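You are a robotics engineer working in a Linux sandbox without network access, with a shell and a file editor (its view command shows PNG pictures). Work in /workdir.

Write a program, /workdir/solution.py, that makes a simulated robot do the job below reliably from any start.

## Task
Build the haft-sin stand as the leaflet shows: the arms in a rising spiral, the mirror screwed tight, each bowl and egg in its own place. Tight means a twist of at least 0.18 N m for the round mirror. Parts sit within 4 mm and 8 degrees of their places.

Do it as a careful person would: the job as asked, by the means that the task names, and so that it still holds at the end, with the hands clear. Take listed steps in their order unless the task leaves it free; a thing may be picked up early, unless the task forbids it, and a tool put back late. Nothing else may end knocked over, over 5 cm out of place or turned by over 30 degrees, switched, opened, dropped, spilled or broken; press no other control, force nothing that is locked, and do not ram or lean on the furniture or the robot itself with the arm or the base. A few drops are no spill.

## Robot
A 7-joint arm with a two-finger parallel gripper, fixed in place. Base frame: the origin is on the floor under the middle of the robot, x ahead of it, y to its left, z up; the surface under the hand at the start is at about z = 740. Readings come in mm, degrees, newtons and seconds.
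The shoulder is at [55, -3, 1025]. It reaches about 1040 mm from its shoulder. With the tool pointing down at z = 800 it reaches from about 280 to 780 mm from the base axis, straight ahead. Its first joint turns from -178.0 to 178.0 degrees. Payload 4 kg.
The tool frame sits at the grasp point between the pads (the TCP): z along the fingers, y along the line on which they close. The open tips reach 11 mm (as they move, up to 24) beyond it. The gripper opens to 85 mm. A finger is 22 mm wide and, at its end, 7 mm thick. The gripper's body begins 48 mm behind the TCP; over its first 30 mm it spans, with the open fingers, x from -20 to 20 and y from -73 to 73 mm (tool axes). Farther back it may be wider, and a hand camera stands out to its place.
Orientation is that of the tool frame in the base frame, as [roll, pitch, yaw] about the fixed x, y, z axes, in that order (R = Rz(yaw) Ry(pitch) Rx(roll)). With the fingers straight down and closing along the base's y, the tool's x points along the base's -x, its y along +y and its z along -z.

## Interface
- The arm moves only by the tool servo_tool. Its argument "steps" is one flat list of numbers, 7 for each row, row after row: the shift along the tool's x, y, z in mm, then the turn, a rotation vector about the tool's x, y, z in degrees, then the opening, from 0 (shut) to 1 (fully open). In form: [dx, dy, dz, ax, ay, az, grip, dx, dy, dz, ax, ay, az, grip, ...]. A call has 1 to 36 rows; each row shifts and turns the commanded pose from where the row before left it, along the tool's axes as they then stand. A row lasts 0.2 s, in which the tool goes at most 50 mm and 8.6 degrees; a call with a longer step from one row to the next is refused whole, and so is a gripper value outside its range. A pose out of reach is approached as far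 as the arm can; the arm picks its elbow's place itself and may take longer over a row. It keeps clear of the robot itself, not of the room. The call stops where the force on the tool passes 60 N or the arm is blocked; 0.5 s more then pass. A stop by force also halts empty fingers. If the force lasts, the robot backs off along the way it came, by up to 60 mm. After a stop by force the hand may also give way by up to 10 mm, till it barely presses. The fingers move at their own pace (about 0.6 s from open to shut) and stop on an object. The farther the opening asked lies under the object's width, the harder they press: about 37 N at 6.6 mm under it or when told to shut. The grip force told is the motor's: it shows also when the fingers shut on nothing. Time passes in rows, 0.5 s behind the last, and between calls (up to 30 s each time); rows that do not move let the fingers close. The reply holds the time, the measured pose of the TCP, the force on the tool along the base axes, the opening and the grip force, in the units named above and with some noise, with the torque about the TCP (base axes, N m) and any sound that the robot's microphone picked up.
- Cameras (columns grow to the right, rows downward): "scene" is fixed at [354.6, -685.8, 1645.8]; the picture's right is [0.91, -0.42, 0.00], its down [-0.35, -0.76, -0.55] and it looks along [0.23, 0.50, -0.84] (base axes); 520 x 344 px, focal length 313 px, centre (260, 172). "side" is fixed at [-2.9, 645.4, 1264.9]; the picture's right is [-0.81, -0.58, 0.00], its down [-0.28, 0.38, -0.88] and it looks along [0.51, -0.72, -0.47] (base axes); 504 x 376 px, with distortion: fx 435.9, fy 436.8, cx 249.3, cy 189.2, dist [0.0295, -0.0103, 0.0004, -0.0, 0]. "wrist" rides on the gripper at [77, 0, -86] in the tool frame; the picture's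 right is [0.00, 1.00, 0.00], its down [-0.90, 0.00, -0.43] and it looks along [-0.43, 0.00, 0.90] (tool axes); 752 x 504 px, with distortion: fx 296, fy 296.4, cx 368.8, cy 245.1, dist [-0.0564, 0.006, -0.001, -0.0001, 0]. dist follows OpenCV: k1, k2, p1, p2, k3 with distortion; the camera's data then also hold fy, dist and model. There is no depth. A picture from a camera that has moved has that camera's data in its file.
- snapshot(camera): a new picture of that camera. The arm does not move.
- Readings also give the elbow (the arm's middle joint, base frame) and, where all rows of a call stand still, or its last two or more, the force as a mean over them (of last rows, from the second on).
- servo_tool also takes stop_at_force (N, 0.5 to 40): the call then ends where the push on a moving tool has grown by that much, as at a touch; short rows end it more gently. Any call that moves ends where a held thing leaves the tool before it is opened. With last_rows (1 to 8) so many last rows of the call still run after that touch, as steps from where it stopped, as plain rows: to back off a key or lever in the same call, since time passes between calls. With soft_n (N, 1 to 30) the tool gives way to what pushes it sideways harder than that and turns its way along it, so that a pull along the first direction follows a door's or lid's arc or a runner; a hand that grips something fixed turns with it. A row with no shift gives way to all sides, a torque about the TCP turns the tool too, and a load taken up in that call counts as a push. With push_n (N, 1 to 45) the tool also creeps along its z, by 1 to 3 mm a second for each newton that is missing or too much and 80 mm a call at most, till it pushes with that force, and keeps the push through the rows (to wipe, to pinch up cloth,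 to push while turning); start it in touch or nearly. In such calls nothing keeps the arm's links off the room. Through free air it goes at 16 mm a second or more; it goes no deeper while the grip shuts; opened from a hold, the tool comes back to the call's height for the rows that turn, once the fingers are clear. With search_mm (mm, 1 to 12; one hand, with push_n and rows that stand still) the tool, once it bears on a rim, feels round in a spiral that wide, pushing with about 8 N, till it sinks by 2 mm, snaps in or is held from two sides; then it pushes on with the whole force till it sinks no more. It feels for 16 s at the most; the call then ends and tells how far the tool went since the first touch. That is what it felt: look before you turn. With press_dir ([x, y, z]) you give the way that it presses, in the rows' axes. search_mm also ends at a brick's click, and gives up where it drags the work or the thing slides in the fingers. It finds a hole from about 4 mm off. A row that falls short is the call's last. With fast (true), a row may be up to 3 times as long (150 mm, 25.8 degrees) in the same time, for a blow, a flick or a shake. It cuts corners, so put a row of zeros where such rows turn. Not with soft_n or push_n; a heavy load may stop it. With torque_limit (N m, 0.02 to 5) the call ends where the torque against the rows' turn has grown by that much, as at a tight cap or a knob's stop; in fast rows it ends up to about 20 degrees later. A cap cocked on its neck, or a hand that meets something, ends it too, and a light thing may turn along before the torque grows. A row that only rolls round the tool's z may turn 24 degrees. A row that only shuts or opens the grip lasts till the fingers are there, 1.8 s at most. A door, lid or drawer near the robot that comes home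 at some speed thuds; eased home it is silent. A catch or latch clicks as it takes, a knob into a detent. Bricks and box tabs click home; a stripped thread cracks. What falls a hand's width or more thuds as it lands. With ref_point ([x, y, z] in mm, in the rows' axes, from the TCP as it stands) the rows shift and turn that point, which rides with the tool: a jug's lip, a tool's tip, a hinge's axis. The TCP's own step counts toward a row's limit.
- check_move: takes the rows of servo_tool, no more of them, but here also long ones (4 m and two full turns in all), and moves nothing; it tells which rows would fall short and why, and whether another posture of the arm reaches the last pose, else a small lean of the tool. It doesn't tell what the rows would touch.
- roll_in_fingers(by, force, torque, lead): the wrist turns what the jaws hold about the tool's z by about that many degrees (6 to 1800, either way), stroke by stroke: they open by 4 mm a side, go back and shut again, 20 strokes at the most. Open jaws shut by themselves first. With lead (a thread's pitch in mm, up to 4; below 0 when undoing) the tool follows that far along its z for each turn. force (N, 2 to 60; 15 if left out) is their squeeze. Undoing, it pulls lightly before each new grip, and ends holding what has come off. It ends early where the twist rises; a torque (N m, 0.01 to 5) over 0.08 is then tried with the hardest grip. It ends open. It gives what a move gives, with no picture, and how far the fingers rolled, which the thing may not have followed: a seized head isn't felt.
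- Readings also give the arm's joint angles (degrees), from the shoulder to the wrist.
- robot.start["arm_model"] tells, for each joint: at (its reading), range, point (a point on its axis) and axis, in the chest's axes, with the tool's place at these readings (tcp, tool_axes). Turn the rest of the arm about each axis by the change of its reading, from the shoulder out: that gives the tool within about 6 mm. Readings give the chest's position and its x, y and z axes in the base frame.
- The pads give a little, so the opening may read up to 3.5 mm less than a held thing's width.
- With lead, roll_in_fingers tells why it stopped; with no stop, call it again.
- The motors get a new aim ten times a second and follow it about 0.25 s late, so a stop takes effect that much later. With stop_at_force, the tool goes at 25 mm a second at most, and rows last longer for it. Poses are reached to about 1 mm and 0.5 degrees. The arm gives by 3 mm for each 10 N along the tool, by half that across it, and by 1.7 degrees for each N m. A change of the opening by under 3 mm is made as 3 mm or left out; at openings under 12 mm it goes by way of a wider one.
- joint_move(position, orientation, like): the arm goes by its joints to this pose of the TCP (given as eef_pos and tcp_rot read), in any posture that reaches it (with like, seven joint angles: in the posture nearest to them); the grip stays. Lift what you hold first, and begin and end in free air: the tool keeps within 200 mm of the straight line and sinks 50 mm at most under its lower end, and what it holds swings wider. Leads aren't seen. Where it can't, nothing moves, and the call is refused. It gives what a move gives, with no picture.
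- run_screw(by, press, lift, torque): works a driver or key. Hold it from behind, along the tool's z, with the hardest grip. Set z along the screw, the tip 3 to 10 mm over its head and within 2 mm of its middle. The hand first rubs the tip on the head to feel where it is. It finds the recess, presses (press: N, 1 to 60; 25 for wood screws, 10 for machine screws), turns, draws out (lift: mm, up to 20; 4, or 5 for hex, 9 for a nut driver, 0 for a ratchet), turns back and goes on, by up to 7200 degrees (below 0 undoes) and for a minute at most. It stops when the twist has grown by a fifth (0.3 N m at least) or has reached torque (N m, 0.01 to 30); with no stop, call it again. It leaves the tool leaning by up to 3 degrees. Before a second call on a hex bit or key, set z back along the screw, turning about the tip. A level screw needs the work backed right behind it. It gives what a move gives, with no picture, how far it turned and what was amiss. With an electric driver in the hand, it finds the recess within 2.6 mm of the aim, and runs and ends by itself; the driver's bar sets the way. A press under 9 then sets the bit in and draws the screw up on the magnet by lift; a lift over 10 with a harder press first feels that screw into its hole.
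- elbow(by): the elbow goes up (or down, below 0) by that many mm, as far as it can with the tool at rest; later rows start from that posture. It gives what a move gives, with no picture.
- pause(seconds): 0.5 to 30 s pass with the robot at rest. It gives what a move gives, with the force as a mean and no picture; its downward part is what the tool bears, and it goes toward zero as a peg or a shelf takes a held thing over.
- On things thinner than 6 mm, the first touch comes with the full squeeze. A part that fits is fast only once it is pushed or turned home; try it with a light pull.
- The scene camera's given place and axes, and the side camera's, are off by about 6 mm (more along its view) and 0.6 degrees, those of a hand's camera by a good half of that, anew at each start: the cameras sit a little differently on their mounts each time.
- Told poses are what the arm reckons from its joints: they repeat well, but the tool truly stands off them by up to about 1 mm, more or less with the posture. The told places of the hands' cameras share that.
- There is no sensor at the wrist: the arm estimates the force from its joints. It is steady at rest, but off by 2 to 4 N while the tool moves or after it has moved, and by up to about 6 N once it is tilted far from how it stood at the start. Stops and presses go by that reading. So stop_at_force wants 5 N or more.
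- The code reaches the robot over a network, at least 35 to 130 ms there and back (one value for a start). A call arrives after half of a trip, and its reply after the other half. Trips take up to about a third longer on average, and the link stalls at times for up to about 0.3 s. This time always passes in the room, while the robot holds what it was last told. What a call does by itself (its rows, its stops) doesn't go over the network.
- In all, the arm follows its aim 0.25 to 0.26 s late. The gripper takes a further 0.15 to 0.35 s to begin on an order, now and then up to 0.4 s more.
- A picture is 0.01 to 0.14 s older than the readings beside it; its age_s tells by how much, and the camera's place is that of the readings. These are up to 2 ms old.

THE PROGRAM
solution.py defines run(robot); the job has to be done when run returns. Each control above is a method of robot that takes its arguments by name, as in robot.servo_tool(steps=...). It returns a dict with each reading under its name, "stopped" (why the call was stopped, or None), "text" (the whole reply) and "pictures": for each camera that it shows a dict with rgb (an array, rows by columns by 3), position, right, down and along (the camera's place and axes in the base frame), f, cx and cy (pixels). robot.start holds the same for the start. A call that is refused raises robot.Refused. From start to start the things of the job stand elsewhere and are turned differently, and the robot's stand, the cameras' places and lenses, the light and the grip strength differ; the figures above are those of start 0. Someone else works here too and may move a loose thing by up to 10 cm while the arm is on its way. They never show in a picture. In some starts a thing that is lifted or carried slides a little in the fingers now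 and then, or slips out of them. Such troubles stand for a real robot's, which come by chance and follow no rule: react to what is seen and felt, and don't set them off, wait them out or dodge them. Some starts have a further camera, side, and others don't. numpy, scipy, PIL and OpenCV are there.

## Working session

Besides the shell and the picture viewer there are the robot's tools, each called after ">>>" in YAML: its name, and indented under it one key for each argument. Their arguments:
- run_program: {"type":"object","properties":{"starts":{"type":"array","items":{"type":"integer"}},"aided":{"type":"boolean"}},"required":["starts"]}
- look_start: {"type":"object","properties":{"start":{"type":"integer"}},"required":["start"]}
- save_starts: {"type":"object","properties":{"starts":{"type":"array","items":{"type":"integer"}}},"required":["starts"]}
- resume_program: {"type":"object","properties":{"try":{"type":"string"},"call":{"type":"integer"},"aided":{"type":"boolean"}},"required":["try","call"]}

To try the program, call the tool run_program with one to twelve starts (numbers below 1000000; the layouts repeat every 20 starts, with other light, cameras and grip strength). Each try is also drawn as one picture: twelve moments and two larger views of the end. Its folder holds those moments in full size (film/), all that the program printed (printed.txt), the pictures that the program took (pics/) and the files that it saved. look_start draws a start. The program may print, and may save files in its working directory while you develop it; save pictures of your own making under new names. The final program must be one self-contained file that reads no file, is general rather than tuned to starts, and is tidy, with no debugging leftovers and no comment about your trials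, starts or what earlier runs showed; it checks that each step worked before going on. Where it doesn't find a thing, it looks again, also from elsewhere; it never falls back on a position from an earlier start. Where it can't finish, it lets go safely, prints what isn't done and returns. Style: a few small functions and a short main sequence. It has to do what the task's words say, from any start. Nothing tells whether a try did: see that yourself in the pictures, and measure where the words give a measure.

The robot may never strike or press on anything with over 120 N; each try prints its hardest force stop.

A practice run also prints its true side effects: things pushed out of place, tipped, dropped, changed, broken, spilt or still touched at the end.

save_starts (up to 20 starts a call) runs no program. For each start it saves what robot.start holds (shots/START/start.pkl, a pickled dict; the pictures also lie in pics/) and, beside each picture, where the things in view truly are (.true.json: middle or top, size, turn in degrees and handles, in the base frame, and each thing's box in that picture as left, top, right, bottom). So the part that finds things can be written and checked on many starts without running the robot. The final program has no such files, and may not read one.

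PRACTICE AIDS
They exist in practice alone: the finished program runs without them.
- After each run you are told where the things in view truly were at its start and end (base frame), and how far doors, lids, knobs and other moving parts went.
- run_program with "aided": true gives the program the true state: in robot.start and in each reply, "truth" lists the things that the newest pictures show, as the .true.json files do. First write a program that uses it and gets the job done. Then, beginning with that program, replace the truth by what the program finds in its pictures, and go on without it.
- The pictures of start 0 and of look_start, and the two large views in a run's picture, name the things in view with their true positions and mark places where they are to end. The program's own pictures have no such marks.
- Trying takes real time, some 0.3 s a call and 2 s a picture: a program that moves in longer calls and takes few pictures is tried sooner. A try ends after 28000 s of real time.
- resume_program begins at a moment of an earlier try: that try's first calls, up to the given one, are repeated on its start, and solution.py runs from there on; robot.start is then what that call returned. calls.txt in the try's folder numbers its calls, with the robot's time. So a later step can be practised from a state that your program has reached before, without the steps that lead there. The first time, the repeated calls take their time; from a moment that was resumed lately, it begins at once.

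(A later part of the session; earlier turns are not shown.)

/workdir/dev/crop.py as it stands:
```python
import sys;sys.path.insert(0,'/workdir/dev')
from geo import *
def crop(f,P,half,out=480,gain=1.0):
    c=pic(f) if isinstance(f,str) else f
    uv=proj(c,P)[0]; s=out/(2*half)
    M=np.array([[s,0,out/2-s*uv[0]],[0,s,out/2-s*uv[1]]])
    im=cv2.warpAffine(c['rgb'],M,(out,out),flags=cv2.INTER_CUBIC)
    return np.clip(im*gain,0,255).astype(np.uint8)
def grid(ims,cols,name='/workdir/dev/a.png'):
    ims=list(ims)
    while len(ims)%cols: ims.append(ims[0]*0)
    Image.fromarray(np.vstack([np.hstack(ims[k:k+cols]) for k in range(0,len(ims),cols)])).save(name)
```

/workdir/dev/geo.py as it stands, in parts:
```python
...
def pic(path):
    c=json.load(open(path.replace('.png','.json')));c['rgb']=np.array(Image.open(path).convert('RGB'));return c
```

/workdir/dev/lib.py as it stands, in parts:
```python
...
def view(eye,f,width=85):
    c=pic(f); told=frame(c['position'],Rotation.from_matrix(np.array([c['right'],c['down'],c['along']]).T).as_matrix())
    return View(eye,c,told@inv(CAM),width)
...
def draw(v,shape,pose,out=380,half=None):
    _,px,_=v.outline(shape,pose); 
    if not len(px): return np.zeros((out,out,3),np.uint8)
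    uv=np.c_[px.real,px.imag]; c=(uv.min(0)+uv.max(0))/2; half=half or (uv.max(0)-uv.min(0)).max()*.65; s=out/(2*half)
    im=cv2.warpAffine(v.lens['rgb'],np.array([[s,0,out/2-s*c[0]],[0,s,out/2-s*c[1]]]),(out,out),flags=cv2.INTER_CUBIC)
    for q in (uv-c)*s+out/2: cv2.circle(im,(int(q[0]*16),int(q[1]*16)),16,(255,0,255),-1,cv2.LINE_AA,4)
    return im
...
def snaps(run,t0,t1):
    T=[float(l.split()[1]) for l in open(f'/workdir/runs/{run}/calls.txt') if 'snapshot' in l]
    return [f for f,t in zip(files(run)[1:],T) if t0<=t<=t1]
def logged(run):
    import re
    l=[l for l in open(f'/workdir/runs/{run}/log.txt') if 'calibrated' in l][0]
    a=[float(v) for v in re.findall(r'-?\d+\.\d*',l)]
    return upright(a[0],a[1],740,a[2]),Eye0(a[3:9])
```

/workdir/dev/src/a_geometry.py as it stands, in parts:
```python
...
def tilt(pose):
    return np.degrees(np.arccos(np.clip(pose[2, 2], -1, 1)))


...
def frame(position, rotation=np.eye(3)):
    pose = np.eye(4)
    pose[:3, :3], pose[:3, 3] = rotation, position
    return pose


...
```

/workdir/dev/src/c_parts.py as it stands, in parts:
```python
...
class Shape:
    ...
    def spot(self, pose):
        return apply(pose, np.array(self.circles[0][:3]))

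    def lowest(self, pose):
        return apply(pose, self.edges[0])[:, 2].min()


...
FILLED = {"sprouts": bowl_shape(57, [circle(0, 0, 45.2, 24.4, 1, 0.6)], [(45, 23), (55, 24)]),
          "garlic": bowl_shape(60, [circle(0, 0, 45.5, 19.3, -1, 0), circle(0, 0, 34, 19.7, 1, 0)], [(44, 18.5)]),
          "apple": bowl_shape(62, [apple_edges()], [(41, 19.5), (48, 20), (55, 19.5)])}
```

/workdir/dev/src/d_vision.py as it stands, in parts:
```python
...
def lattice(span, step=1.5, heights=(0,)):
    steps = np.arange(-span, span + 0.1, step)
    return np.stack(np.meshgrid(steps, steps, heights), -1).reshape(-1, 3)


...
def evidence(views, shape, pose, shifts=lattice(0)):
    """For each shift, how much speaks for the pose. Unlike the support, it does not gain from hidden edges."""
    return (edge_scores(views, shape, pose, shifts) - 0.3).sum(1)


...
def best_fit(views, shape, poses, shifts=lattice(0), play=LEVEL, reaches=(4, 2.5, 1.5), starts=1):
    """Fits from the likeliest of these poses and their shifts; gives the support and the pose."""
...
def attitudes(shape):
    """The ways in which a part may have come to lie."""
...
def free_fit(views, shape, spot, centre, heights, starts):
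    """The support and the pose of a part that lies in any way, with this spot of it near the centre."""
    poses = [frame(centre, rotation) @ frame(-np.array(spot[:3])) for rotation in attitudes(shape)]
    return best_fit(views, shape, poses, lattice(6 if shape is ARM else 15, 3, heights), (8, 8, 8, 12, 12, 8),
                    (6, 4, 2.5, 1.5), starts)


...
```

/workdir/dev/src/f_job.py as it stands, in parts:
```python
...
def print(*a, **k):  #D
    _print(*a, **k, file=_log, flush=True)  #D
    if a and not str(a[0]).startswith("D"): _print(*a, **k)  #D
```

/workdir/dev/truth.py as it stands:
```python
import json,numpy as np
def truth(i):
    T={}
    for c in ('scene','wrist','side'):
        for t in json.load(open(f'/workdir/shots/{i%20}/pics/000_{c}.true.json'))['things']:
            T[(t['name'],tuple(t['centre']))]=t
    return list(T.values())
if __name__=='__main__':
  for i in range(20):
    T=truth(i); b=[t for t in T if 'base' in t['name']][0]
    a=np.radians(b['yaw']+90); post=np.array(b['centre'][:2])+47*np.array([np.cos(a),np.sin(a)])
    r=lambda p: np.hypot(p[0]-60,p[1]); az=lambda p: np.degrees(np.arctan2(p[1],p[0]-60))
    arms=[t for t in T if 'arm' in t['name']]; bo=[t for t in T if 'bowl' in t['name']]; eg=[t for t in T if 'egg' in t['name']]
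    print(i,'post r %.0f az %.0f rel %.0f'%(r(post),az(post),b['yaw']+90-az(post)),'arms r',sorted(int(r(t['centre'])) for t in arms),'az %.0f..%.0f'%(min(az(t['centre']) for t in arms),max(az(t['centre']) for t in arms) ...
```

>>> run_program:
  starts: [61,62,63,65,66,67,68,70]

```text
start 61: the program ran to its end; ended at 6787 s after 2538 calls; force stops 0; side effects: none; picture: runs/038_start61/film.png
truly, at the start (base frame, mm): marble base middle [460.0, 453.0, 814.0], turned -49.0 degrees; ring arm middle [117.0, 606.0, 753.0], turned -137.0 degrees; ring arm middle [158.0, 558.0, 753.0], turned 43.0 degrees; ring arm middle [203.0, 514.0, 753.0], turned -137.0 degrees; ring arm middle [72.0, 651.0, 753.0], turned 43.0 degrees; ring arm middle [194.0, 764.0, 753.0], turned -137.0 degrees; ring arm middle [235.0, 717.0, 753.0], turned 43.0 degrees; ring arm middle [280.0, 672.0, 753.0], turned -137.0 degrees; small bowl of garlic middle [771.0, 198.0, 776.0], turned -45.0 degrees; small bowl of wheat sprouts middle [648.0, 198.0, 774.0], turned -45.0 degrees; small bowl of samanu pudding middle [650.0, 321.0, 762.0], turned -45.0 degrees; small bowl of senjed berries middle [524.0, 198.0, 766.0], turned -45.0 degrees; small bowl of apple middle [708.0, 136.0, 776.0], turned -45.0 degrees; small bowl of sumac middle [710.0, 259.0, 766.0], turned -45.0 degrees; small bowl of coins middle [587.0, 259.0, 764.0], turned -45.0 degrees; red painted egg middle [556.0, 63.0, 773.0], turned -45.0 degrees
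truly, at the end (base frame, mm): marble base middle [460.0, 453.0, 814.0], turned -49.0 degrees; ring arm middle [117.0, 606.0, 753.0], turned -137.0 degrees; ring arm middle [158.0, 558.0, 753.0], turned 43.0 degrees; ring arm middle [203.0, 514.0, 753.0], turned -137.0 degrees; ring arm middle [72.0, 651.0, 753.0], turned 43.0 degrees; ring arm middle [295.0, 690.0, 767.0], turned -146.0 degrees; ring arm middle [235.0, 717.0, 753.0], turned 43.0 degrees; ring arm middle [280.0, 672.0, 753.0], turned -137.0 degrees; small bowl of garlic middle [771.0, 198.0, 776.0], turned -45.0 degrees; small bowl of wheat sprouts middle [648.0, 198.0, 774.0], turned -45.0 degrees; small bowl of samanu pudding middle [650.0, 321.0, 762.0], turned -45.0 degrees; small bowl of senjed berries middle [524.0, 198.0, 766.0], turned -45.0 degrees; small bowl of apple middle [708.0, 136.0, 776.0], turned -45.0 degrees; small bowl of sumac middle [710.0, 259.0, 766.0], turned -45.0 degrees; small bowl of coins middle [587.0, 259.0, 764.0], turned -45.0 degrees; red painted egg middle [556.0, 63.0, 773.0], turned -45.0 degrees
PLAN {'an arm': [0.2], 'coins': [0.2], 'blue egg': [0.4], 'the mirror': [0.4]}
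Trouble: test drop
Trouble: an arm is not to be seen
Trouble: an arm is not to be seen
Trouble: an arm is not to be seen
Trouble: an arm is not to be seen
Trouble: an arm is not to be seen
Trouble: an arm is not to be seen
Trouble: an arm is not to be seen
Trouble: an arm is not to be seen
Trouble: an arm is not to be seen
Trouble: an arm is not to be seen
Trouble: an arm is not to be seen

start 62: the program ran to its end; ended at 6309 s after 2819 calls; force stops 0; side effects: none; picture: runs/038_start62/film.png
truly, at the start (base frame, mm): marble base middle [381.0, 480.0, 814.0], turned -69.0 degrees; ring arm middle [29.0, 612.0, 753.0], turned -136.0 degrees; ring arm middle [70.0, 565.0, 753.0], turned 44.0 degrees; ring arm middle [116.0, 521.0, 753.0], turned -136.0 degrees; ring arm middle [-17.0, 657.0, 753.0], turned 44.0 degrees; ring arm middle [104.0, 771.0, 753.0], turned -136.0 degrees; ring arm middle [146.0, 724.0, 753.0], turned 44.0 degrees; ring arm middle [191.0, 680.0, 753.0], turned -136.0 degrees; small bowl of garlic middle [663.0, 214.0, 776.0], turned -44.0 degrees; small bowl of wheat sprouts middle [540.0, 211.0, 774.0], turned -44.0 degrees; small bowl of samanu pudding middle [540.0, 335.0, 762.0], turned -44.0 degrees; small bowl of senjed berries middle [417.0, 209.0, 766.0], turned -44.0 degrees; small bowl of apple middle [602.0, 151.0, 776.0], turned -44.0 degrees; small bowl of sumac middle [602.0, 274.0, 766.0], turned -44.0 degrees; small bowl of coins middle [478.0, 272.0, 764.0], turned -44.0 degrees; red painted egg middle [451.0, 75.0, 773.0], turned -44.0 degrees
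truly, at the end (base frame, mm): marble base middle [382.0, 480.0, 814.0], turned -69.0 degrees; ring arm middle [459.0, 529.0, 839.0], turned 44.0 degrees; ring arm middle [472.0, 493.0, 825.0], turned -6.0 degrees; ring arm middle [391.0, 521.0, 867.0], turned 148.0 degrees; ring arm middle [424.0, 541.0, 853.0], turned 96.0 degrees; ring arm middle [388.0, 483.0, 783.0], turned -159.0 degrees; ring arm middle [452.0, 462.0, 811.0], turned -57.0 degrees; ring arm middle [415.0, 457.0, 797.0], turned -108.0 degrees; small bowl of garlic middle [671.0, 415.0, 763.0], turned -92.0 degrees; small bowl of wheat sprouts middle [352.0, 468.0, 809.0], turned 37.0 degrees; small bowl of samanu pudding middle [404.0, 420.0, 811.0], turned -43.0 degrees; small bowl of senjed berries middle [474.0, 429.0, 829.0], turned -44.0 degrees; small bowl of apple middle [602.0, 151.0, 776.0], turned -44.0 degrees; small bowl of sumac middle [602.0, 274.0, 766.0], turned -44.0 degrees; small bowl of coins middle [478.0, 272.0, 764.0], turned -44.0 degrees; red painted egg middle [451.0, 75.0, 773.0], turned -44.0 degrees
PLAN {'an arm': [None, None, None, None, None, None, 0.8], 'garlic': [0.8], 'blue egg': [0.6], 'the mirror': [2.0]}
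Trouble: test drop
Trouble: test drop
Trouble: test drop
Trouble: garlic is not to be seen
Trouble: garlic is not to be seen
Trouble: garlic is not to be seen
Trouble: garlic is not to be seen
Trouble: garlic is not to be seen
Trouble: garlic is not to be seen
Trouble: garlic is not to be seen
Trouble: garlic is not to be seen
Trouble: garlic is not to be seen

start 63: the program ran to its end; ended at 4498 s after 2423 calls; force stops 0; side effects: none; picture: runs/038_start63/film.png
truly, at the start (base frame, mm): marble base middle [569.0, 92.0, 814.0], turned -88.0 degrees; ring arm middle [382.0, 438.0, 753.0], turned -172.0 degrees; ring arm middle [388.0, 375.0, 753.0], turned 8.0 degrees; ring arm middle [400.0, 313.0, 753.0], turned -172.0 degrees; ring arm middle [370.0, 500.0, 753.0], turned 8.0 degrees; ring arm middle [535.0, 524.0, 753.0], turned -172.0 degrees; ring arm middle [542.0, 461.0, 753.0], turned 8.0 degrees; ring arm middle [553.0, 399.0, 753.0], turned -172.0 degrees; small bowl of garlic middle [568.0, -298.0, 776.0], turned -90.0 degrees; small bowl of wheat sprouts middle [481.0, -211.0, 774.0], turned -90.0 degrees; small bowl of samanu pudding middle [569.0, -125.0, 762.0], turned -90.0 degrees; small bowl of senjed berries middle [393.0, -124.0, 766.0], turned -90.0 degrees; small bowl of apple middle [480.0, -298.0, 776.0], turned -90.0 degrees; small bowl of sumac middle [569.0, -212.0, 766.0], turned -90.0 degrees; small bowl of coins middle [481.0, -125.0, 764.0], turned -90.0 degrees; red painted egg middle [320.0, -242.0, 773.0], turned -90.0 degrees
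truly, at the end (base frame, mm): marble base middle [570.0, 92.0, 814.0], turned -88.0 degrees; ring arm middle [594.0, 58.0, 797.0], turned -127.0 degrees; ring arm middle [659.0, 75.0, 825.0], turned -24.0 degrees; ring arm middle [628.0, 136.0, 853.0], turned 78.0 degrees; ring arm middle [576.0, 92.0, 783.0], turned -178.0 degrees; ring arm middle [631.0, 51.0, 811.0], turned -75.0 degrees; ring arm middle [658.0, 113.0, 839.0], turned 27.0 degrees; ring arm middle [591.0, 127.0, 867.0], turned 130.0 degrees; small bowl of garlic middle [695.0, 60.0, 853.0], turned -164.0 degrees; small bowl of wheat sprouts middle [538.0, 91.0, 809.0], turned -59.0 degrees; small bowl of samanu pudding middle [571.0, 28.0, 811.0], turned -69.0 degrees; small bowl of senjed berries middle [641.0, 15.0, 829.0], turned -68.0 degrees; small bowl of apple middle [693.0, 131.0, 867.0], turned -145.0 degrees; small bowl of sumac middle [637.0, 173.0, 871.0], turned -119.0 degrees; small bowl of coins middle [566.0, 156.0, 883.0], turned -78.0 degrees; red painted egg middle [319.0, -244.0, 773.0], turned -84.0 degrees
PLAN {'an arm': [None, None, None, 0.95], 'garlic': [0.8], 'blue egg': [0.4]}
Trouble: test drop
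Trouble: test drop
Trouble: test drop
Trouble: there is no way to grasp blue egg
Trouble: there is no way to grasp blue egg
Trouble: there is no way to grasp blue egg
Trouble: there is no way to grasp blue egg
Trouble: there is no way to grasp blue egg
Trouble: there is no way to grasp blue egg
Trouble: there is no way to grasp blue egg
Trouble: there is no way to grasp blue egg
Trouble: there is no way to grasp blue egg

start 65: the program ran to its end; ended at 4164 s after 2194 calls; force stops 0; side effects: none; picture: runs/038_start65/film.png
truly, at the start (base frame, mm): marble base middle [435.0, 533.0, 814.0], turned -51.0 degrees; ring arm middle [53.0, 645.0, 753.0], turned -139.0 degrees; ring arm middle [93.0, 596.0, 753.0], turned 41.0 degrees; ring arm middle [136.0, 549.0, 753.0], turned -139.0 degrees; ring arm middle [10.0, 692.0, 753.0], turned 41.0 degrees; ring arm middle [137.0, 800.0, 753.0], turned -139.0 degrees; ring arm middle [176.0, 751.0, 753.0], turned 41.0 degrees; ring arm middle [219.0, 704.0, 753.0], turned -139.0 degrees; small bowl of garlic middle [712.0, 247.0, 776.0], turned -49.0 degrees; small bowl of wheat sprouts middle [588.0, 254.0, 774.0], turned -49.0 degrees; small bowl of samanu pudding middle [598.0, 377.0, 762.0], turned -49.0 degrees; small bowl of senjed berries middle [465.0, 262.0, 766.0], turned -49.0 degrees; small bowl of apple middle [645.0, 189.0, 776.0], turned -49.0 degrees; small bowl of sumac middle [655.0, 312.0, 766.0], turned -49.0 degrees; small bowl of coins middle [532.0, 320.0, 764.0], turned -49.0 degrees; red painted egg middle [488.0, 126.0, 773.0], turned -49.0 degrees
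truly, at the end (base frame, mm): marble base middle [435.0, 532.0, 814.0], turned -52.0 degrees; ring arm middle [495.0, 601.0, 839.0], turned 62.0 degrees; ring arm middle [517.0, 571.0, 825.0], turned 11.0 degrees; ring arm middle [432.0, 574.0, 867.0], turned 164.0 degrees; ring arm middle [508.0, 534.0, 811.0], turned -40.0 degrees; ring arm middle [440.0, 536.0, 783.0], turned -142.0 degrees; ring arm middle [457.0, 602.0, 853.0], turned 113.0 degrees; ring arm middle [473.0, 519.0, 797.0], turned -91.0 degrees; small bowl of garlic middle [554.0, 579.0, 853.0], turned -1.0 degrees; small bowl of wheat sprouts middle [410.0, 513.0, 809.0], turned -31.0 degrees; small bowl of samanu pudding middle [473.0, 481.0, 811.0], turned -41.0 degrees; small bowl of senjed berries middle [537.0, 509.0, 829.0], turned -51.0 degrees; small bowl of apple middle [513.0, 635.0, 867.0], turned -12.0 degrees; small bowl of sumac middle [442.0, 637.0, 871.0], turned -71.0 degrees; small bowl of coins middle [395.0, 585.0, 883.0], turned -83.0 degrees; red painted egg middle [324.0, 533.0, 779.0], turned -71.0 degrees
PLAN {'an arm': [None, 0.4], 'coins': [0.95], 'blue egg': [0.95], 'the mirror': [2.0]}
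Trouble: test drop
Trouble: test drop
Trouble: test drop
Trouble: test drop
The stand is built.

start 66: the program ran to its end; ended at 3923 s after 2004 calls; force stops 0; side effects: none; picture: runs/038_start66/film.png
truly, at the start (base frame, mm): marble base middle [420.0, 443.0, 814.0], turned -41.0 degrees; ring arm middle [82.0, 589.0, 753.0], turned -144.0 degrees; ring arm middle [116.0, 536.0, 753.0], turned 36.0 degrees; ring arm middle [155.0, 486.0, 753.0], turned -144.0 degrees; ring arm middle [43.0, 639.0, 753.0], turned 36.0 degrees; ring arm middle [178.0, 736.0, 753.0], turned -144.0 degrees; ring arm middle [213.0, 683.0, 753.0], turned 36.0 degrees; ring arm middle [252.0, 633.0, 753.0], turned -144.0 degrees; small bowl of garlic middle [725.0, 175.0, 776.0], turned -41.0 degrees; small bowl of wheat sprouts middle [602.0, 166.0, 774.0], turned -41.0 degrees; small bowl of samanu pudding middle [595.0, 289.0, 762.0], turned -41.0 degrees; small bowl of senjed berries middle [479.0, 156.0, 766.0], turned -41.0 degrees; small bowl of apple middle [667.0, 109.0, 776.0], turned -41.0 degrees; small bowl of sumac middle [660.0, 232.0, 766.0], turned -41.0 degrees; small bowl of coins middle [537.0, 223.0, 764.0], turned -41.0 degrees; red painted egg middle [521.0, 24.0, 773.0], turned -41.0 degrees
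truly, at the end (base frame, mm): marble base middle [420.0, 443.0, 814.0], turned -41.0 degrees; ring arm middle [491.0, 460.0, 811.0], turned -28.0 degrees; ring arm middle [466.0, 522.0, 839.0], turned 73.0 degrees; ring arm middle [428.0, 517.0, 853.0], turned 124.0 degrees; ring arm middle [424.0, 448.0, 783.0], turned -131.0 degrees; ring arm middle [461.0, 438.0, 797.0], turned -79.0 degrees; ring arm middle [493.0, 498.0, 825.0], turned 22.0 degrees; ring arm middle [409.0, 483.0, 867.0], turned 176.0 degrees; small bowl of garlic middle [529.0, 513.0, 853.0], turned -33.0 degrees; small bowl of wheat sprouts middle [399.0, 418.0, 809.0], turned -13.0 degrees; small bowl of samanu pudding middle [467.0, 400.0, 811.0], turned 105.0 degrees; small bowl of senjed berries middle [524.0, 442.0, 829.0], turned -94.0 degrees; small bowl of apple middle [477.0, 559.0, 867.0], turned -102.0 degrees; small bowl of sumac middle [406.0, 549.0, 871.0], turned 128.0 degrees; small bowl of coins middle [370.0, 487.0, 883.0], turned -83.0 degrees; red painted egg middle [310.0, 424.0, 779.0], turned -133.0 degrees
PLAN {'an arm': [None, None, None, None, 0.6], 'senjed': [0.6], 'pink egg': [0.4]}
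Trouble: test drop
Trouble: samanu is not where it was
Trouble: test drop
Trouble: test drop
The stand is built.

start 67: the program ran to its end; ended at 4054 s after 2070 calls; force stops 0; side effects: none; picture: runs/038_start67/film.png
truly, at the start (base frame, mm): marble base middle [423.0, 468.0, 814.0], turned -34.0 degrees; ring arm middle [107.0, 600.0, 753.0], turned -133.0 degrees; ring arm middle [152.0, 555.0, 753.0], turned 47.0 degrees; ring arm middle [200.0, 514.0, 753.0], turned -133.0 degrees; ring arm middle [59.0, 641.0, 753.0], turned 47.0 degrees; ring arm middle [172.0, 763.0, 753.0], turned -133.0 degrees; ring arm middle [217.0, 718.0, 753.0], turned 47.0 degrees; ring arm middle [265.0, 677.0, 753.0], turned -133.0 degrees; small bowl of garlic middle [738.0, 224.0, 776.0], turned -41.0 degrees; small bowl of wheat sprouts middle [615.0, 214.0, 774.0], turned -41.0 degrees; small bowl of samanu pudding middle [607.0, 338.0, 762.0], turned -41.0 degrees; small bowl of senjed berries middle [492.0, 204.0, 766.0], turned -41.0 degrees; small bowl of apple middle [680.0, 158.0, 776.0], turned -41.0 degrees; small bowl of sumac middle [672.0, 281.0, 766.0], turned -41.0 degrees; small bowl of coins middle [550.0, 271.0, 764.0], turned -41.0 degrees; red painted egg middle [534.0, 73.0, 773.0], turned -41.0 degrees
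truly, at the end (base frame, mm): marble base middle [422.0, 471.0, 814.0], turned -37.0 degrees; ring arm middle [463.0, 469.0, 797.0], turned -75.0 degrees; ring arm middle [491.0, 531.0, 825.0], turned 27.0 degrees; ring arm middle [425.0, 545.0, 853.0], turned 128.0 degrees; ring arm middle [462.0, 554.0, 839.0], turned 77.0 degrees; ring arm middle [426.0, 476.0, 783.0], turned -127.0 degrees; ring arm middle [492.0, 494.0, 811.0], turned -24.0 degrees; ring arm middle [408.0, 511.0, 867.0], turned -180.0 degrees; small bowl of garlic middle [526.0, 548.0, 853.0], turned -38.0 degrees; small bowl of wheat sprouts middle [403.0, 446.0, 809.0], turned 172.0 degrees; small bowl of samanu pudding middle [473.0, 432.0, 811.0], turned -137.0 degrees; small bowl of senjed berries middle [527.0, 478.0, 829.0], turned -78.0 degrees; small bowl of apple middle [471.0, 591.0, 867.0], turned -98.0 degrees; small bowl of sumac middle [401.0, 575.0, 871.0], turned -58.0 degrees; small bowl of coins middle [370.0, 511.0, 883.0], turned -120.0 degrees; red painted egg middle [315.0, 444.0, 779.0], turned -128.0 degrees
PLAN {'an arm': [None, None, None, None, None, 0.6], 'coins': [0.8], 'blue egg': [0.8]}
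Trouble: test drop
Trouble: test drop
Trouble: test drop
The stand is built.

start 68: the program ran to its end; ended at 6674 s after 3091 calls; force stops 0; side effects: none; picture: runs/038_start68/film.png
truly, at the start (base frame, mm): marble base middle [425.0, 512.0, 814.0], turned -47.0 degrees; ring arm middle [65.0, 679.0, 753.0], turned -145.0 degrees; ring arm middle [99.0, 626.0, 753.0], turned 35.0 degrees; ring arm middle [137.0, 575.0, 753.0], turned -145.0 degrees; ring arm middle [27.0, 730.0, 753.0], turned 35.0 degrees; ring arm middle [163.0, 825.0, 753.0], turned -145.0 degrees; ring arm middle [197.0, 771.0, 753.0], turned 35.0 degrees; ring arm middle [235.0, 721.0, 753.0], turned -145.0 degrees; small bowl of garlic middle [711.0, 248.0, 776.0], turned -41.0 degrees; small bowl of wheat sprouts middle [588.0, 239.0, 774.0], turned -41.0 degrees; small bowl of samanu pudding middle [581.0, 362.0, 762.0], turned -41.0 degrees; small bowl of senjed berries middle [465.0, 229.0, 766.0], turned -41.0 degrees; small bowl of apple middle [653.0, 182.0, 776.0], turned -41.0 degrees; small bowl of sumac middle [646.0, 305.0, 766.0], turned -41.0 degrees; small bowl of coins middle [523.0, 296.0, 764.0], turned -41.0 degrees; red painted egg middle [507.0, 97.0, 773.0], turned -41.0 degrees
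truly, at the end (base frame, mm): marble base middle [425.0, 512.0, 814.0], turned -47.0 degrees; ring arm middle [418.0, 554.0, 867.0], turned 170.0 degrees; ring arm middle [497.0, 522.0, 811.0], turned -34.0 degrees; ring arm middle [441.0, 585.0, 853.0], turned 118.0 degrees; ring arm middle [503.0, 559.0, 825.0], turned 17.0 degrees; ring arm middle [430.0, 516.0, 783.0], turned -137.0 degrees; ring arm middle [478.0, 586.0, 839.0], turned 67.0 degrees; ring arm middle [465.0, 503.0, 797.0], turned -86.0 degrees; small bowl of garlic middle [540.0, 571.0, 853.0], turned 2.0 degrees; small bowl of wheat sprouts middle [402.0, 490.0, 809.0], turned -128.0 degrees; small bowl of samanu pudding middle [468.0, 464.0, 811.0], turned -28.0 degrees; small bowl of senjed berries middle [529.0, 499.0, 829.0], turned -28.0 degrees; small bowl of apple middle [493.0, 621.0, 867.0], turned -88.0 degrees; small bowl of sumac middle [389.0, 924.0, 760.0], turned -9.0 degrees; small bowl of coins middle [523.0, 296.0, 764.0], turned -41.0 degrees; red painted egg middle [507.0, 97.0, 773.0], turned -41.0 degrees
PLAN {'an arm': [None, None, None, None, 0.2], 'sumac': [0.8], 'yellow egg': [0.6], 'the mirror': [0.95]}
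Trouble: test drop
Trouble: test drop
Trouble: test drop
Trouble: sumac is not to be seen
Trouble: sumac is not to be seen
Trouble: sumac is not to be seen
Trouble: sumac is not to be seen
Trouble: sumac is not to be seen
Trouble: sumac is not to be seen
Trouble: sumac is not to be seen
Trouble: sumac is not to be seen
Trouble: sumac is not to be seen

start 70: the program ran to its end; ended at 5654 s after 2936 calls; force stops 0; side effects: none; picture: runs/038_start70/film.png
truly, at the start (base frame, mm): marble base middle [527.0, -12.0, 814.0], turned -101.0 degrees; ring arm middle [388.0, 327.0, 753.0], turned -178.0 degrees; ring arm middle [388.0, 264.0, 753.0], turned 2.0 degrees; ring arm middle [392.0, 201.0, 753.0], turned -178.0 degrees; ring arm middle [383.0, 390.0, 753.0], turned 2.0 degrees; ring arm middle [549.0, 397.0, 753.0], turned -178.0 degrees; ring arm middle [549.0, 333.0, 753.0], turned 2.0 degrees; ring arm middle [554.0, 270.0, 753.0], turned -178.0 degrees; small bowl of garlic middle [584.0, -451.0, 776.0], turned -90.0 degrees; small bowl of wheat sprouts middle [496.0, -365.0, 774.0], turned -90.0 degrees; small bowl of samanu pudding middle [583.0, -278.0, 762.0], turned -90.0 degrees; small bowl of senjed berries middle [407.0, -279.0, 766.0], turned -90.0 degrees; small bowl of apple middle [496.0, -452.0, 776.0], turned -90.0 degrees; small bowl of sumac middle [584.0, -365.0, 766.0], turned -90.0 degrees; small bowl of coins middle [495.0, -279.0, 764.0], turned -90.0 degrees; red painted egg middle [336.0, -398.0, 773.0], turned -90.0 degrees
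truly, at the end (base frame, mm): marble base middle [527.0, -10.0, 814.0], turned -102.0 degrees; ring arm middle [542.0, -48.0, 797.0], turned -141.0 degrees; ring arm middle [610.0, -47.0, 825.0], turned -38.0 degrees; ring arm middle [595.0, 19.0, 853.0], turned 63.0 degrees; ring arm middle [533.0, -11.0, 783.0], turned 168.0 degrees; ring arm middle [557.0, 19.0, 867.0], turned 115.0 degrees; ring arm middle [618.0, -11.0, 839.0], turned 12.0 degrees; ring arm middle [576.0, -64.0, 811.0], turned -89.0 degrees; small bowl of garlic middle [640.0, -71.0, 853.0], turned -92.0 degrees; small bowl of wheat sprouts middle [496.0, -3.0, 809.0], turned -2.0 degrees; small bowl of samanu pudding middle [513.0, -71.0, 811.0], turned -131.0 degrees; small bowl of senjed berries middle [576.0, -102.0, 829.0], turned -132.0 degrees; small bowl of apple middle [656.0, -3.0, 867.0], turned -152.0 degrees; small bowl of sumac middle [613.0, 53.0, 871.0], turned -152.0 degrees; small bowl of coins middle [540.0, 54.0, 883.0], turned -132.0 degrees; red painted egg middle [336.0, -398.0, 773.0], turned -90.0 degrees
PLAN {'an arm': [0.6], 'samanu': [0.6], 'blue egg': [0.95]}
Trouble: test drop
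Trouble: test drop
Trouble: test drop
Trouble: blue egg is not to be seen
Trouble: blue egg is not to be seen
Trouble: blue egg is not to be seen
Trouble: blue egg is not to be seen
Trouble: blue egg is not to be seen
Trouble: blue egg is not to be seen
Trouble: blue egg is not to be seen
Trouble: blue egg is not to be seen
Trouble: blue egg is not to be seen
```

```bash
cd /workdir; head -12 dev/load.txt; for s in 61 62 63 70 68; do echo "== $s"; tac runs/038_start$s/log.txt | sed '/DROP/q' | tac | grep -v -E "sits|D   arm|inspect|D time" | cut -c1-210 | head -20; done
```

```text
04:58:45 0.51 0.45 0.53 4/130 8145 1
05:00:45 6.47 2.30 1.16 10/167 8226 17
05:02:45 5.90 3.95 1.94 2/166 8231 17
05:04:45 10.00 5.80 2.84 16/167 8236 17
05:06:45 4.61 5.78 3.23 2/167 8241 17
05:08:45 4.70 5.29 3.36 5/170 8248 17
05:10:45 6.95 5.69 3.72 10/168 8252 17
05:12:45 8.86 6.78 4.36 10/167 8256 17
05:14:45 9.64 7.66 4.97 12/169 8262 17
05:16:45 8.27 7.94 5.41 10/167 8266 17
05:18:45 7.07 7.52 5.56 9/167 8270 17
05:20:46 6.82 7.41 5.78 9/165 8274 17
== 61
DROP an arm 0.25 [332.2 714.5 776.9]
Trouble: test drop
D arm 0.7 [203.4 686.8  43. ]; D arm 0.69 [ 149.3  636.1 -137.1]; D arm 0.68 [126.6 528.8  43. ]; D arm 0.68 [ 40.2 620.9  43.1]; D arm 0.67 [ 235.6  543.8 -137.1]; D arm 0.41 [ 335.2  717.3 -146.5]; 
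D   close an arm 0.66 0.38 [264.1 669.1 773.8] 0 760 False
D   lead 0.68 [264.1 669.  774. ] 0
D   close an arm 0.65 0.37 [264.2 669.  774.2] 0 760 False
D   lead 0.41 [708.1 258.1 786.2] 17
D   close an arm 0.34 0.24 [712.  260.6 784. ] 10 766 True
D   lead 0.41 [252.4 646.1 760.1] 0
D   close an arm 0.38 0.38 [252.6 646.3 759.7] 0 745 True
D   lead 0.4 [709.5 132.9 798. ] 10
D   close an arm 0.41 0.25 [712.9 137.8 799.2] 19 754 True
D egg 0.87 [600.1  17.8   0. ]; D egg 0.83 [467.3 153.2   0. ]; D egg 0.83 [555.9  61.7   0. ]; D egg 0.82 [511.5 107.8   0. ]; 
D yellow egg 7; blue egg 15; red egg 5; pink egg 6;
D uts 0.8 [710.3 258.6   0. ]; D anu 0.78 [649.8 320.8   0. ]; D jed 0.75 [524.5 197.    0. ]; D lic 0.75 [587.  258.9   0. ]; D ple 0.72 [770.9 196.7   0. ]; D mac 0.63 [647.3 196.5   0. ]; D ins 0.6 [708.1 13
D sprouts 7; samanu 7; senjed 6; garlic 10; apple 8; sumac 6; coins 4;
D ror 0.6 [624.1  95.8 134.4]; 
Trouble: an arm is not to be seen
D arm 0.73 [203.5 686.7  43. ]; D arm 0.71 [ 40.4 621.1  43. ]; D arm 0.71 [126.7 528.7  43.1]; D arm 0.71 [ 149.2  636.3 -137. ]; D arm 0.7 [ 235.7  543.8 -137. ]; D arm 0.45 [ 332.4  721.9 -144.8]; 
D   close an arm 0.67 0.37 [264.2 669.1 774.2] 0 760 False
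== 62
DROP garlic 0.8 [609.7 352.9 829. ]
Trouble: test drop
D egg 0.85 [496.8  30.5   0. ]; D egg 0.84 [452.   74.9   0. ]; D egg 0.81 [361.4 163.1   0. ]; D egg 0.8 [407.  118.5   0. ]; 
D yellow egg 2; blue egg 2; red egg 2; pink egg 2;
D lic 0.85 [602.4 273.8   0. ]; D ple 0.75 [479.2 271.1   0. ]; D mac 0.72 [602.3 150.6   0. ]; D ins 0.63 [669.3 411.7   0. ]; 
D garlic 29; apple 2; sumac 3; coins 8;
D   close garlic 0.51 0.51 [669.2 410.9 775.2] 19 739 False
D   lead 0.6 [427.5  68.1 745.2] 139
D   close garlic 0.51 0.06 [445.9  69.8 749.1] 167 732 False
D   lead 0.31 [-90.5 607.5 749.5] 94
D   close garlic 0.32 0.1 [-83.3 618.8 727.4] 160 709 False
D   lead 0.31 [ 81.9 464.9 742.5] 158
D   close garlic 0.31 0.12 [ 70.9 457.7 730.7] 147 710 False
D apple 2; sumac 3; coins 8;
Trouble: garlic is not to be seen
D egg 0.88 [496.9  29.9   0. ]; D egg 0.85 [451.9  74.5   0. ]; D egg 0.83 [361.8 163.    0. ]; D egg 0.82 [406.9 118.9   0. ]; 
D yellow egg 3; blue egg 3; red egg 2; pink egg 3;
D lic 0.83 [602.6 274.1   0. ]; D ple 0.75 [478.7 271.7   0. ]; D mac 0.72 [602.7 150.2   0. ]; D ins 0.62 [669.3 410.7   0. ]; 
D garlic 28; apple 4; sumac 3; coins 13;
D   close garlic 0.51 0.49 [670.8 410.6 773.3] 4 739 False
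== 63
DROP blue egg 0.43 [ 425.1 -189.8  776.7]
Trouble: test drop
D egg 0.82 [ 318.4 -242.7    0. ]; D egg 0.59 [ 318.  -176.1    0. ]; D egg 0.48 [ 331.6 -211.1    0. ]; 
D blue egg 6; red egg 1; pink egg 3;
D   close blue egg 0.74 0.44 [ 321.1 -209.3  762.6] 92 745 True
D red egg 1; pink egg 3;
Trouble: there is no way to grasp blue egg
D egg 0.84 [ 318.2 -242.9    0. ]; D egg 0.65 [ 317.9 -176.1    0. ]; D egg 0.49 [ 331.4 -210.8    0. ]; 
D blue egg 5; red egg 2; pink egg 4;
D   close blue egg 0.73 0.45 [ 321.1 -209.3  762.5] 91 745 True
D red egg 2; pink egg 4;
Trouble: there is no way to grasp blue egg
D egg 0.81 [ 318.4 -242.9    0. ]; D egg 0.68 [ 317.8 -176.4    0. ]; D egg 0.42 [ 332.5 -212.7    0. ]; 
D blue egg 7; red egg 1; pink egg 4;
D   close blue egg 0.74 0.46 [ 321.1 -209.3  762.8] 92 746 True
D red egg 1; pink egg 4;
Trouble: there is no way to grasp blue egg
D egg 0.8 [ 318.2 -242.6    0. ]; D egg 0.75 [ 317.8 -176.3    0. ]; D egg 0.48 [ 332.7 -212.5    0. ]; 
D blue egg 6; red egg 2; pink egg 4;
D   close blue egg 0.74 0.46 [ 321.2 -209.3  762.9] 92 746 True
== 70
DROP blue egg 1.0 [437.4 -13.9 856. ]
Trouble: test drop
D egg 0.87 [ 336.7 -396.8    0. ]; D egg 0.82 [ 336.9 -334.3    0. ]; 
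D red egg 14; pink egg 8;
D   lead 0.78 [351.2  24.  787.4] 51
D   close blue egg 0.84 0.37 [333.5  27.5 755.6] 87 738 False
D   lead 0.65 [645.6  -4.6 904.7] 25
D   close blue egg 0.67 0.12 [656.5  -6.3 891.3] 21 859 False
D   lead 0.51 [602.7  39.6 925.4] 13
D   close blue egg 0.42 0.18 [621.   55.8 888.7] 16 857 False
D   lead 0.49 [524.  -55.5 904.2] 13
D   close blue egg 0.27 0.2 [523.  -40.4 910.7] 12 879 True
D red egg 14; pink egg 8;
Trouble: blue egg is not to be seen
D egg 0.84 [ 336.9 -397.8    0. ]; D egg 0.83 [ 337.  -334.4    0. ]; 
D red egg 13; pink egg 11;
D   lead 0.57 [620.4 -55.5 914.2] 16
D   close blue egg 0.42 0.05 [638.3 -68.9 879. ] 28 847 False
D   lead 0.47 [523.8 -55.3 904.3] 16
D   close blue egg 0.3 0.22 [523.6 -40.  910.2] 3 880 True
== 68
DROP sumac 0.89 [464.6 579.1 967.3]
Trouble: test drop
D egg 0.89 [554.8  56.1   0. ]; D egg 0.84 [506.8  97.8   0. ]; D egg 0.81 [411.7 181.1   0. ]; D egg 0.78 [459.4 139.5   0. ]; 
D yellow egg 2; blue egg 11; red egg 3; pink egg 8;
D mac 0.72 [522.5 295.9   0. ]; 
D coins 9;
D   lead 0.66 [390.1 170.9 748.6] 139
D   close sumac 0.46 0.19 [403.4 180.8 751. ] 166 744 False
D   lead 0.32 [328.3 694.8 751.4] 118
D   close sumac 0.32 0.15 [331.2 689.1 734.2] 150 720 False
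D   lead 0.32 [579.5 394.2 751.3] 129
D   close sumac 0.3 0.14 [581.6 395.3 746.9] 143 730 True
D   lead 0.31 [320.1 502.2 776.9] 17
D   close sumac 0.33 0.17 [330.1 488.4 755.3] 142 738 False
D coins 9;
Trouble: sumac is not to be seen
D egg 0.86 [554.8  56.2   0. ]; D egg 0.85 [507.3  97.4   0. ]; D egg 0.82 [411.5 180.9   0. ]; D egg 0.81 [459.4 139.3   0. ]; 
D yellow egg 2; blue egg 9; red egg 5; pink egg 7;
D mac 0.71 [522.7 295.5   0. ]; 
D coins 2;
```

```bash
cd /workdir/dev; cat > w28.py <<'E'
from lib import *
import pickle
run='038_start62'; S=sorted(glob.glob(f'/workdir/runs/{run}/state_*.pkl'),key=lambda f:int(f.split('_')[-1][:-4])); t0,t1=[int(f.split('_')[-1][:-4]) for f in S[2:4]]
F=snaps(run,t0+1,t1); print(len(F),t0,t1)
ims=[pic(f)['rgb'] for f in F[16:19]]+[pic(F[13])['rgb']]
cv2.imwrite('a.png',np.vstack([np.hstack(ims[:2]),np.hstack(ims[2:])])[...,::-1])
E
OMP_NUM_THREADS=1 python w28.py
```

```text
28 2494 2928
```

View /workdir/dev/a.png

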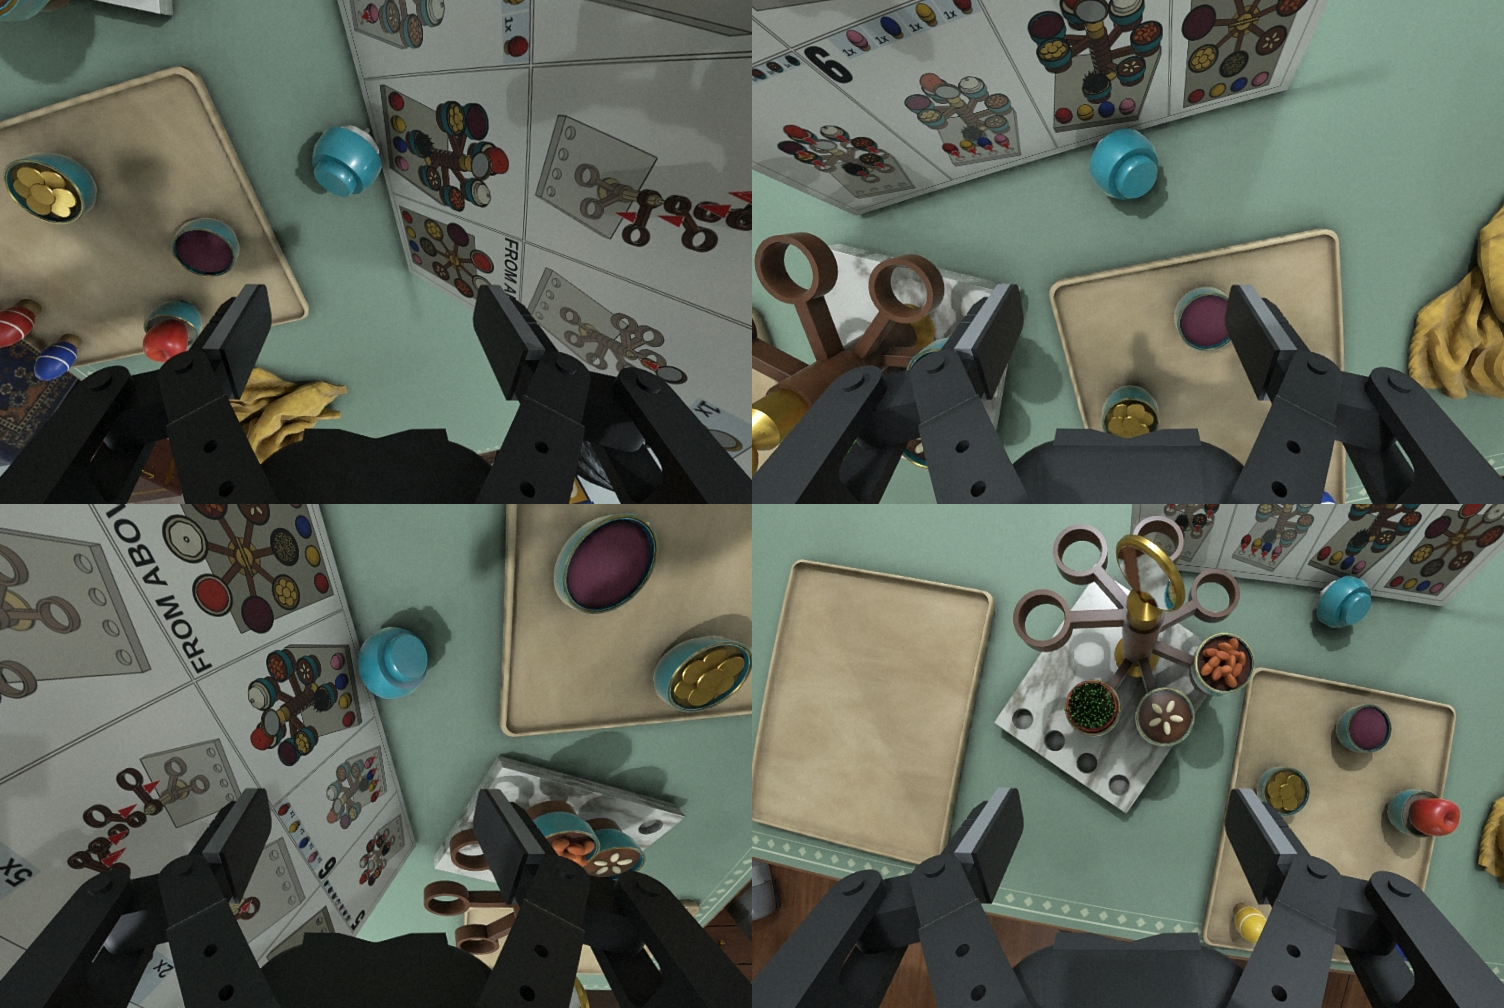

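```bash
cd /workdir; for s in 62 63 65 66 67 68 70; do echo "== $s"; awk '/DROP/{f=1; print} f&&/close|park|Trouble: [^t]/{print} /insert/{f=0}' runs/038_start$s/log.txt | cut -c1-110 | awk '/DROP/{n=0} n++<7'; done | sed -e 's/D  *//' | tr -s ' '; cd dev; cat > w29.py <<'E'
from lib import *
import pickle
run='038_start62'; B,e=logged(run); F=snaps(run,2495,2928); V=[view(e,f) for f in F[16:19]]; S=FILLED['garlic']; c=np.array([669.3,411.7,779])
ims=[]
s,p=free_fit(V,S,S.circles[0],c,range(-18,19,6),6); print(s,evidence(V,S,p),S.spot(p),tilt(p)); ims+=[draw(v,S,p,300) for v in V]
poses=[frame(c,r)@frame([0,0,-33]) for r in attitudes(S) if r[2,2]<-.3]
s,p=best_fit(V,S,poses,lattice(15,3,range(-24,19,6)),(8,8,8,12,12,8),(6,4,2.5,1.5),6); print(s,evidence(V,S,p),S.spot(p),tilt(p),S.lowest(p)); ims+=[draw(v,S,p,300) for v in V]
grid(ims,3)
E
OMP_NUM_THREADS=1 python w29.py
```

```text
== 62
DROP an arm 3 [428.1 498.6 864.3]
close an arm 0.49 0.17 [413.4 576.7 875.4] 10 845 True
close an arm 0.73 0.13 [416.5 579.3 857.1] 3 842 True
park 6 0 [565. 89. 773. 180. -5. 134.]
DROP the mirror 2 [428.3 498.7 894.1]
DROP garlic 0.8 [609.7 352.9 829. ]
close garlic 0.51 0.51 [669.2 410.9 775.2] 19 739 False
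close garlic 0.51 0.06 [445.9 69.8 749.1] 167 732 False
close garlic 0.32 0.1 [-83.3 618.8 727.4] 160 709 False
close garlic 0.31 0.12 [ 70.9 457.7 730.7] 147 710 False
Trouble: garlic is not to be seen
close garlic 0.51 0.49 [670.8 410.6 773.3] 4 739 False
== 63
DROP an arm 3 [619.2 95.3 864.7]
close an arm 0.81 0.17 [640. 15.4 863. ] 3 848 True
park 2 0 [544. 54. 772. 180. 0. 135.]
DROP garlic 0.8 [684.7 -31.9 905.2]
close garlic 0.8 0.68 [684.9 -31.8 771.8] 2 738 True
park 6 0 [496. 49. 787. 180. 12. 139.]
DROP blue egg 0.43 [ 425.1 -189.8 776.7]
close blue egg 0.74 0.44 [ 321.1 -209.3 762.6] 92 745 True
close blue egg 0.73 0.45 [ 321.1 -209.3 762.5] 91 745 True
close blue egg 0.74 0.46 [ 321.1 -209.3 762.8] 92 746 True
close blue egg 0.74 0.46 [ 321.2 -209.3 762.9] 92 746 True
close blue egg 0.74 0.45 [ 321.1 -209.3 762.4] 91 745 True
close blue egg 0.73 0.45 [ 321.1 -209.4 763. ] 92 746 True
== 65
DROP an arm 3 [473. 564.6 865.8]
close an arm 0.17 0.41 [403.1 507. 927. ] 22 878 True
close an arm 0.63 0.3 [408.9 513.3 786.5] 3 771 True
park 35 0 [800. 85. 774. 180. -20. -44.]
DROP the mirror 2 [473.1 564.7 895.3]
DROP coins 1.0 [395.1 585. 971.2]
close coins 0.79 0.11 [393.6 585.8 897. ] 9 862 True
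park 5 0 [555. 82. 781. 180. 6. 138.]
close coins 0.8 0.76 [136.3 556.2 773.1] 4 739 True
DROP blue egg 1.0 [379.3 461.3 853.1]
close blue egg 0.83 0.34 [395.7 328.6 756.2] 87 739 True
park 22 0 [551. 84. 784. 180. -60. -73.]
== 66
DROP an arm 3 [452.4 480.2 864.3]
close an arm 0.77 0.18 [527.5 512.5 863.9] 4 848 True
park 2 0 [538. 84. 772. 180. 0. 131.]
DROP senjed 0.64 [508.8 233.3 822.1]
close senjed 0.81 0.65 [314.6 287.5 772.5] 3 739 True
park 2 0 [538. 84. 781. 180. 0. 161.]
DROP pink egg 0.46 [473.3 144.4 777.3]
close pink egg 0.88 0.88 [474.9 147.6 775.2] 3 745 True
== 67
DROP an arm 3 [451.7 509.9 863.1]
close an arm 0.27 0.17 [461.7 591.9 880.2] 14 857 True
close an arm 0.66 0.14 [464.5 591.4 842.8] 3 828 True
park 6 0 [562. 81. 773. 180. 5. 146.]
DROP coins 0.8 [462.9 420.3 955.6]
close coins 0.79 0.52 [480.6 346.5 773.3] 50 740 True
park 4 0 [532. 75. 788. 180. 10. 152.]
DROP blue egg 0.82 [449. 333.2 789. ]
close blue egg 0.92 0.77 [470. 315.9 768.8] 2 738 True
park 1 0 [534. 75. 793. 180. 0. 153.]
== 68
DROP an arm 3 [461.1 546.3 864.2]
close an arm 0.23 0.19 [540.6 566.7 873.7] 15 850 True
close an arm 0.61 0.12 [539.8 570.9 828.9] 3 814 True
park 12 0 [626. 87. 773. 180. 5. 128.]
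DROP the mirror 1.0 [460.8 546.6 902.1]
close the mirror 0.62 0.17 [461.1 546.3 895.7] 0 878 True
park 6 0 [581. 82. 778. 180. 0. 132.]
DROP sumac 0.89 [464.6 579.1 967.3]
close sumac 0.46 0.19 [403.4 180.8 751. ] 166 744 False
close sumac 0.32 0.15 [331.2 689.1 734.2] 150 720 False
close sumac 0.3 0.14 [581.6 395.3 746.9] 143 730 True
close sumac 0.33 0.17 [330.1 488.4 755.3] 142 738 False
Trouble: sumac is not to be seen
close sumac 0.46 0.18 [401.9 178.6 755.8] 163 747 False
== 70
DROP an arm 0.62 [539.9 160.4 902.1]
close an arm 0.8 0.54 [519.8 82.9 775.4] 5 753 True
park 1 0 [506. 51. 772. 180. 0. 132.]
DROP samanu 0.67 [ 541.9 -126.2 941.4]
close samanu 0.84 0.73 [ 426.6 -131.8 772.2] 1 739 True
park 1 0 [507. 51. 788. 180. 0. 102.]
DROP blue egg 1.0 [437.4 -13.9 856. ]
close blue egg 0.84 0.37 [333.5 27.5 755.6] 87 738 False
close blue egg 0.67 0.12 [656.5 -6.3 891.3] 21 859 False
close blue egg 0.42 0.18 [621. 55.8 888.7] 16 857 False
close blue egg 0.27 0.2 [523. -40.4 910.7] 12 879 True
Trouble: blue egg is not to be seen
close blue egg 0.42 0.05 [638.3 -68.9 879. ] 28 847 False
0.5143557891610543 [176.2] [669.39 410.88 775.75] 16.76105563773808
0.5864358669494377 [109.2] [671.   414.15 760.94] 153.83468746289518 741.2085879866221
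```

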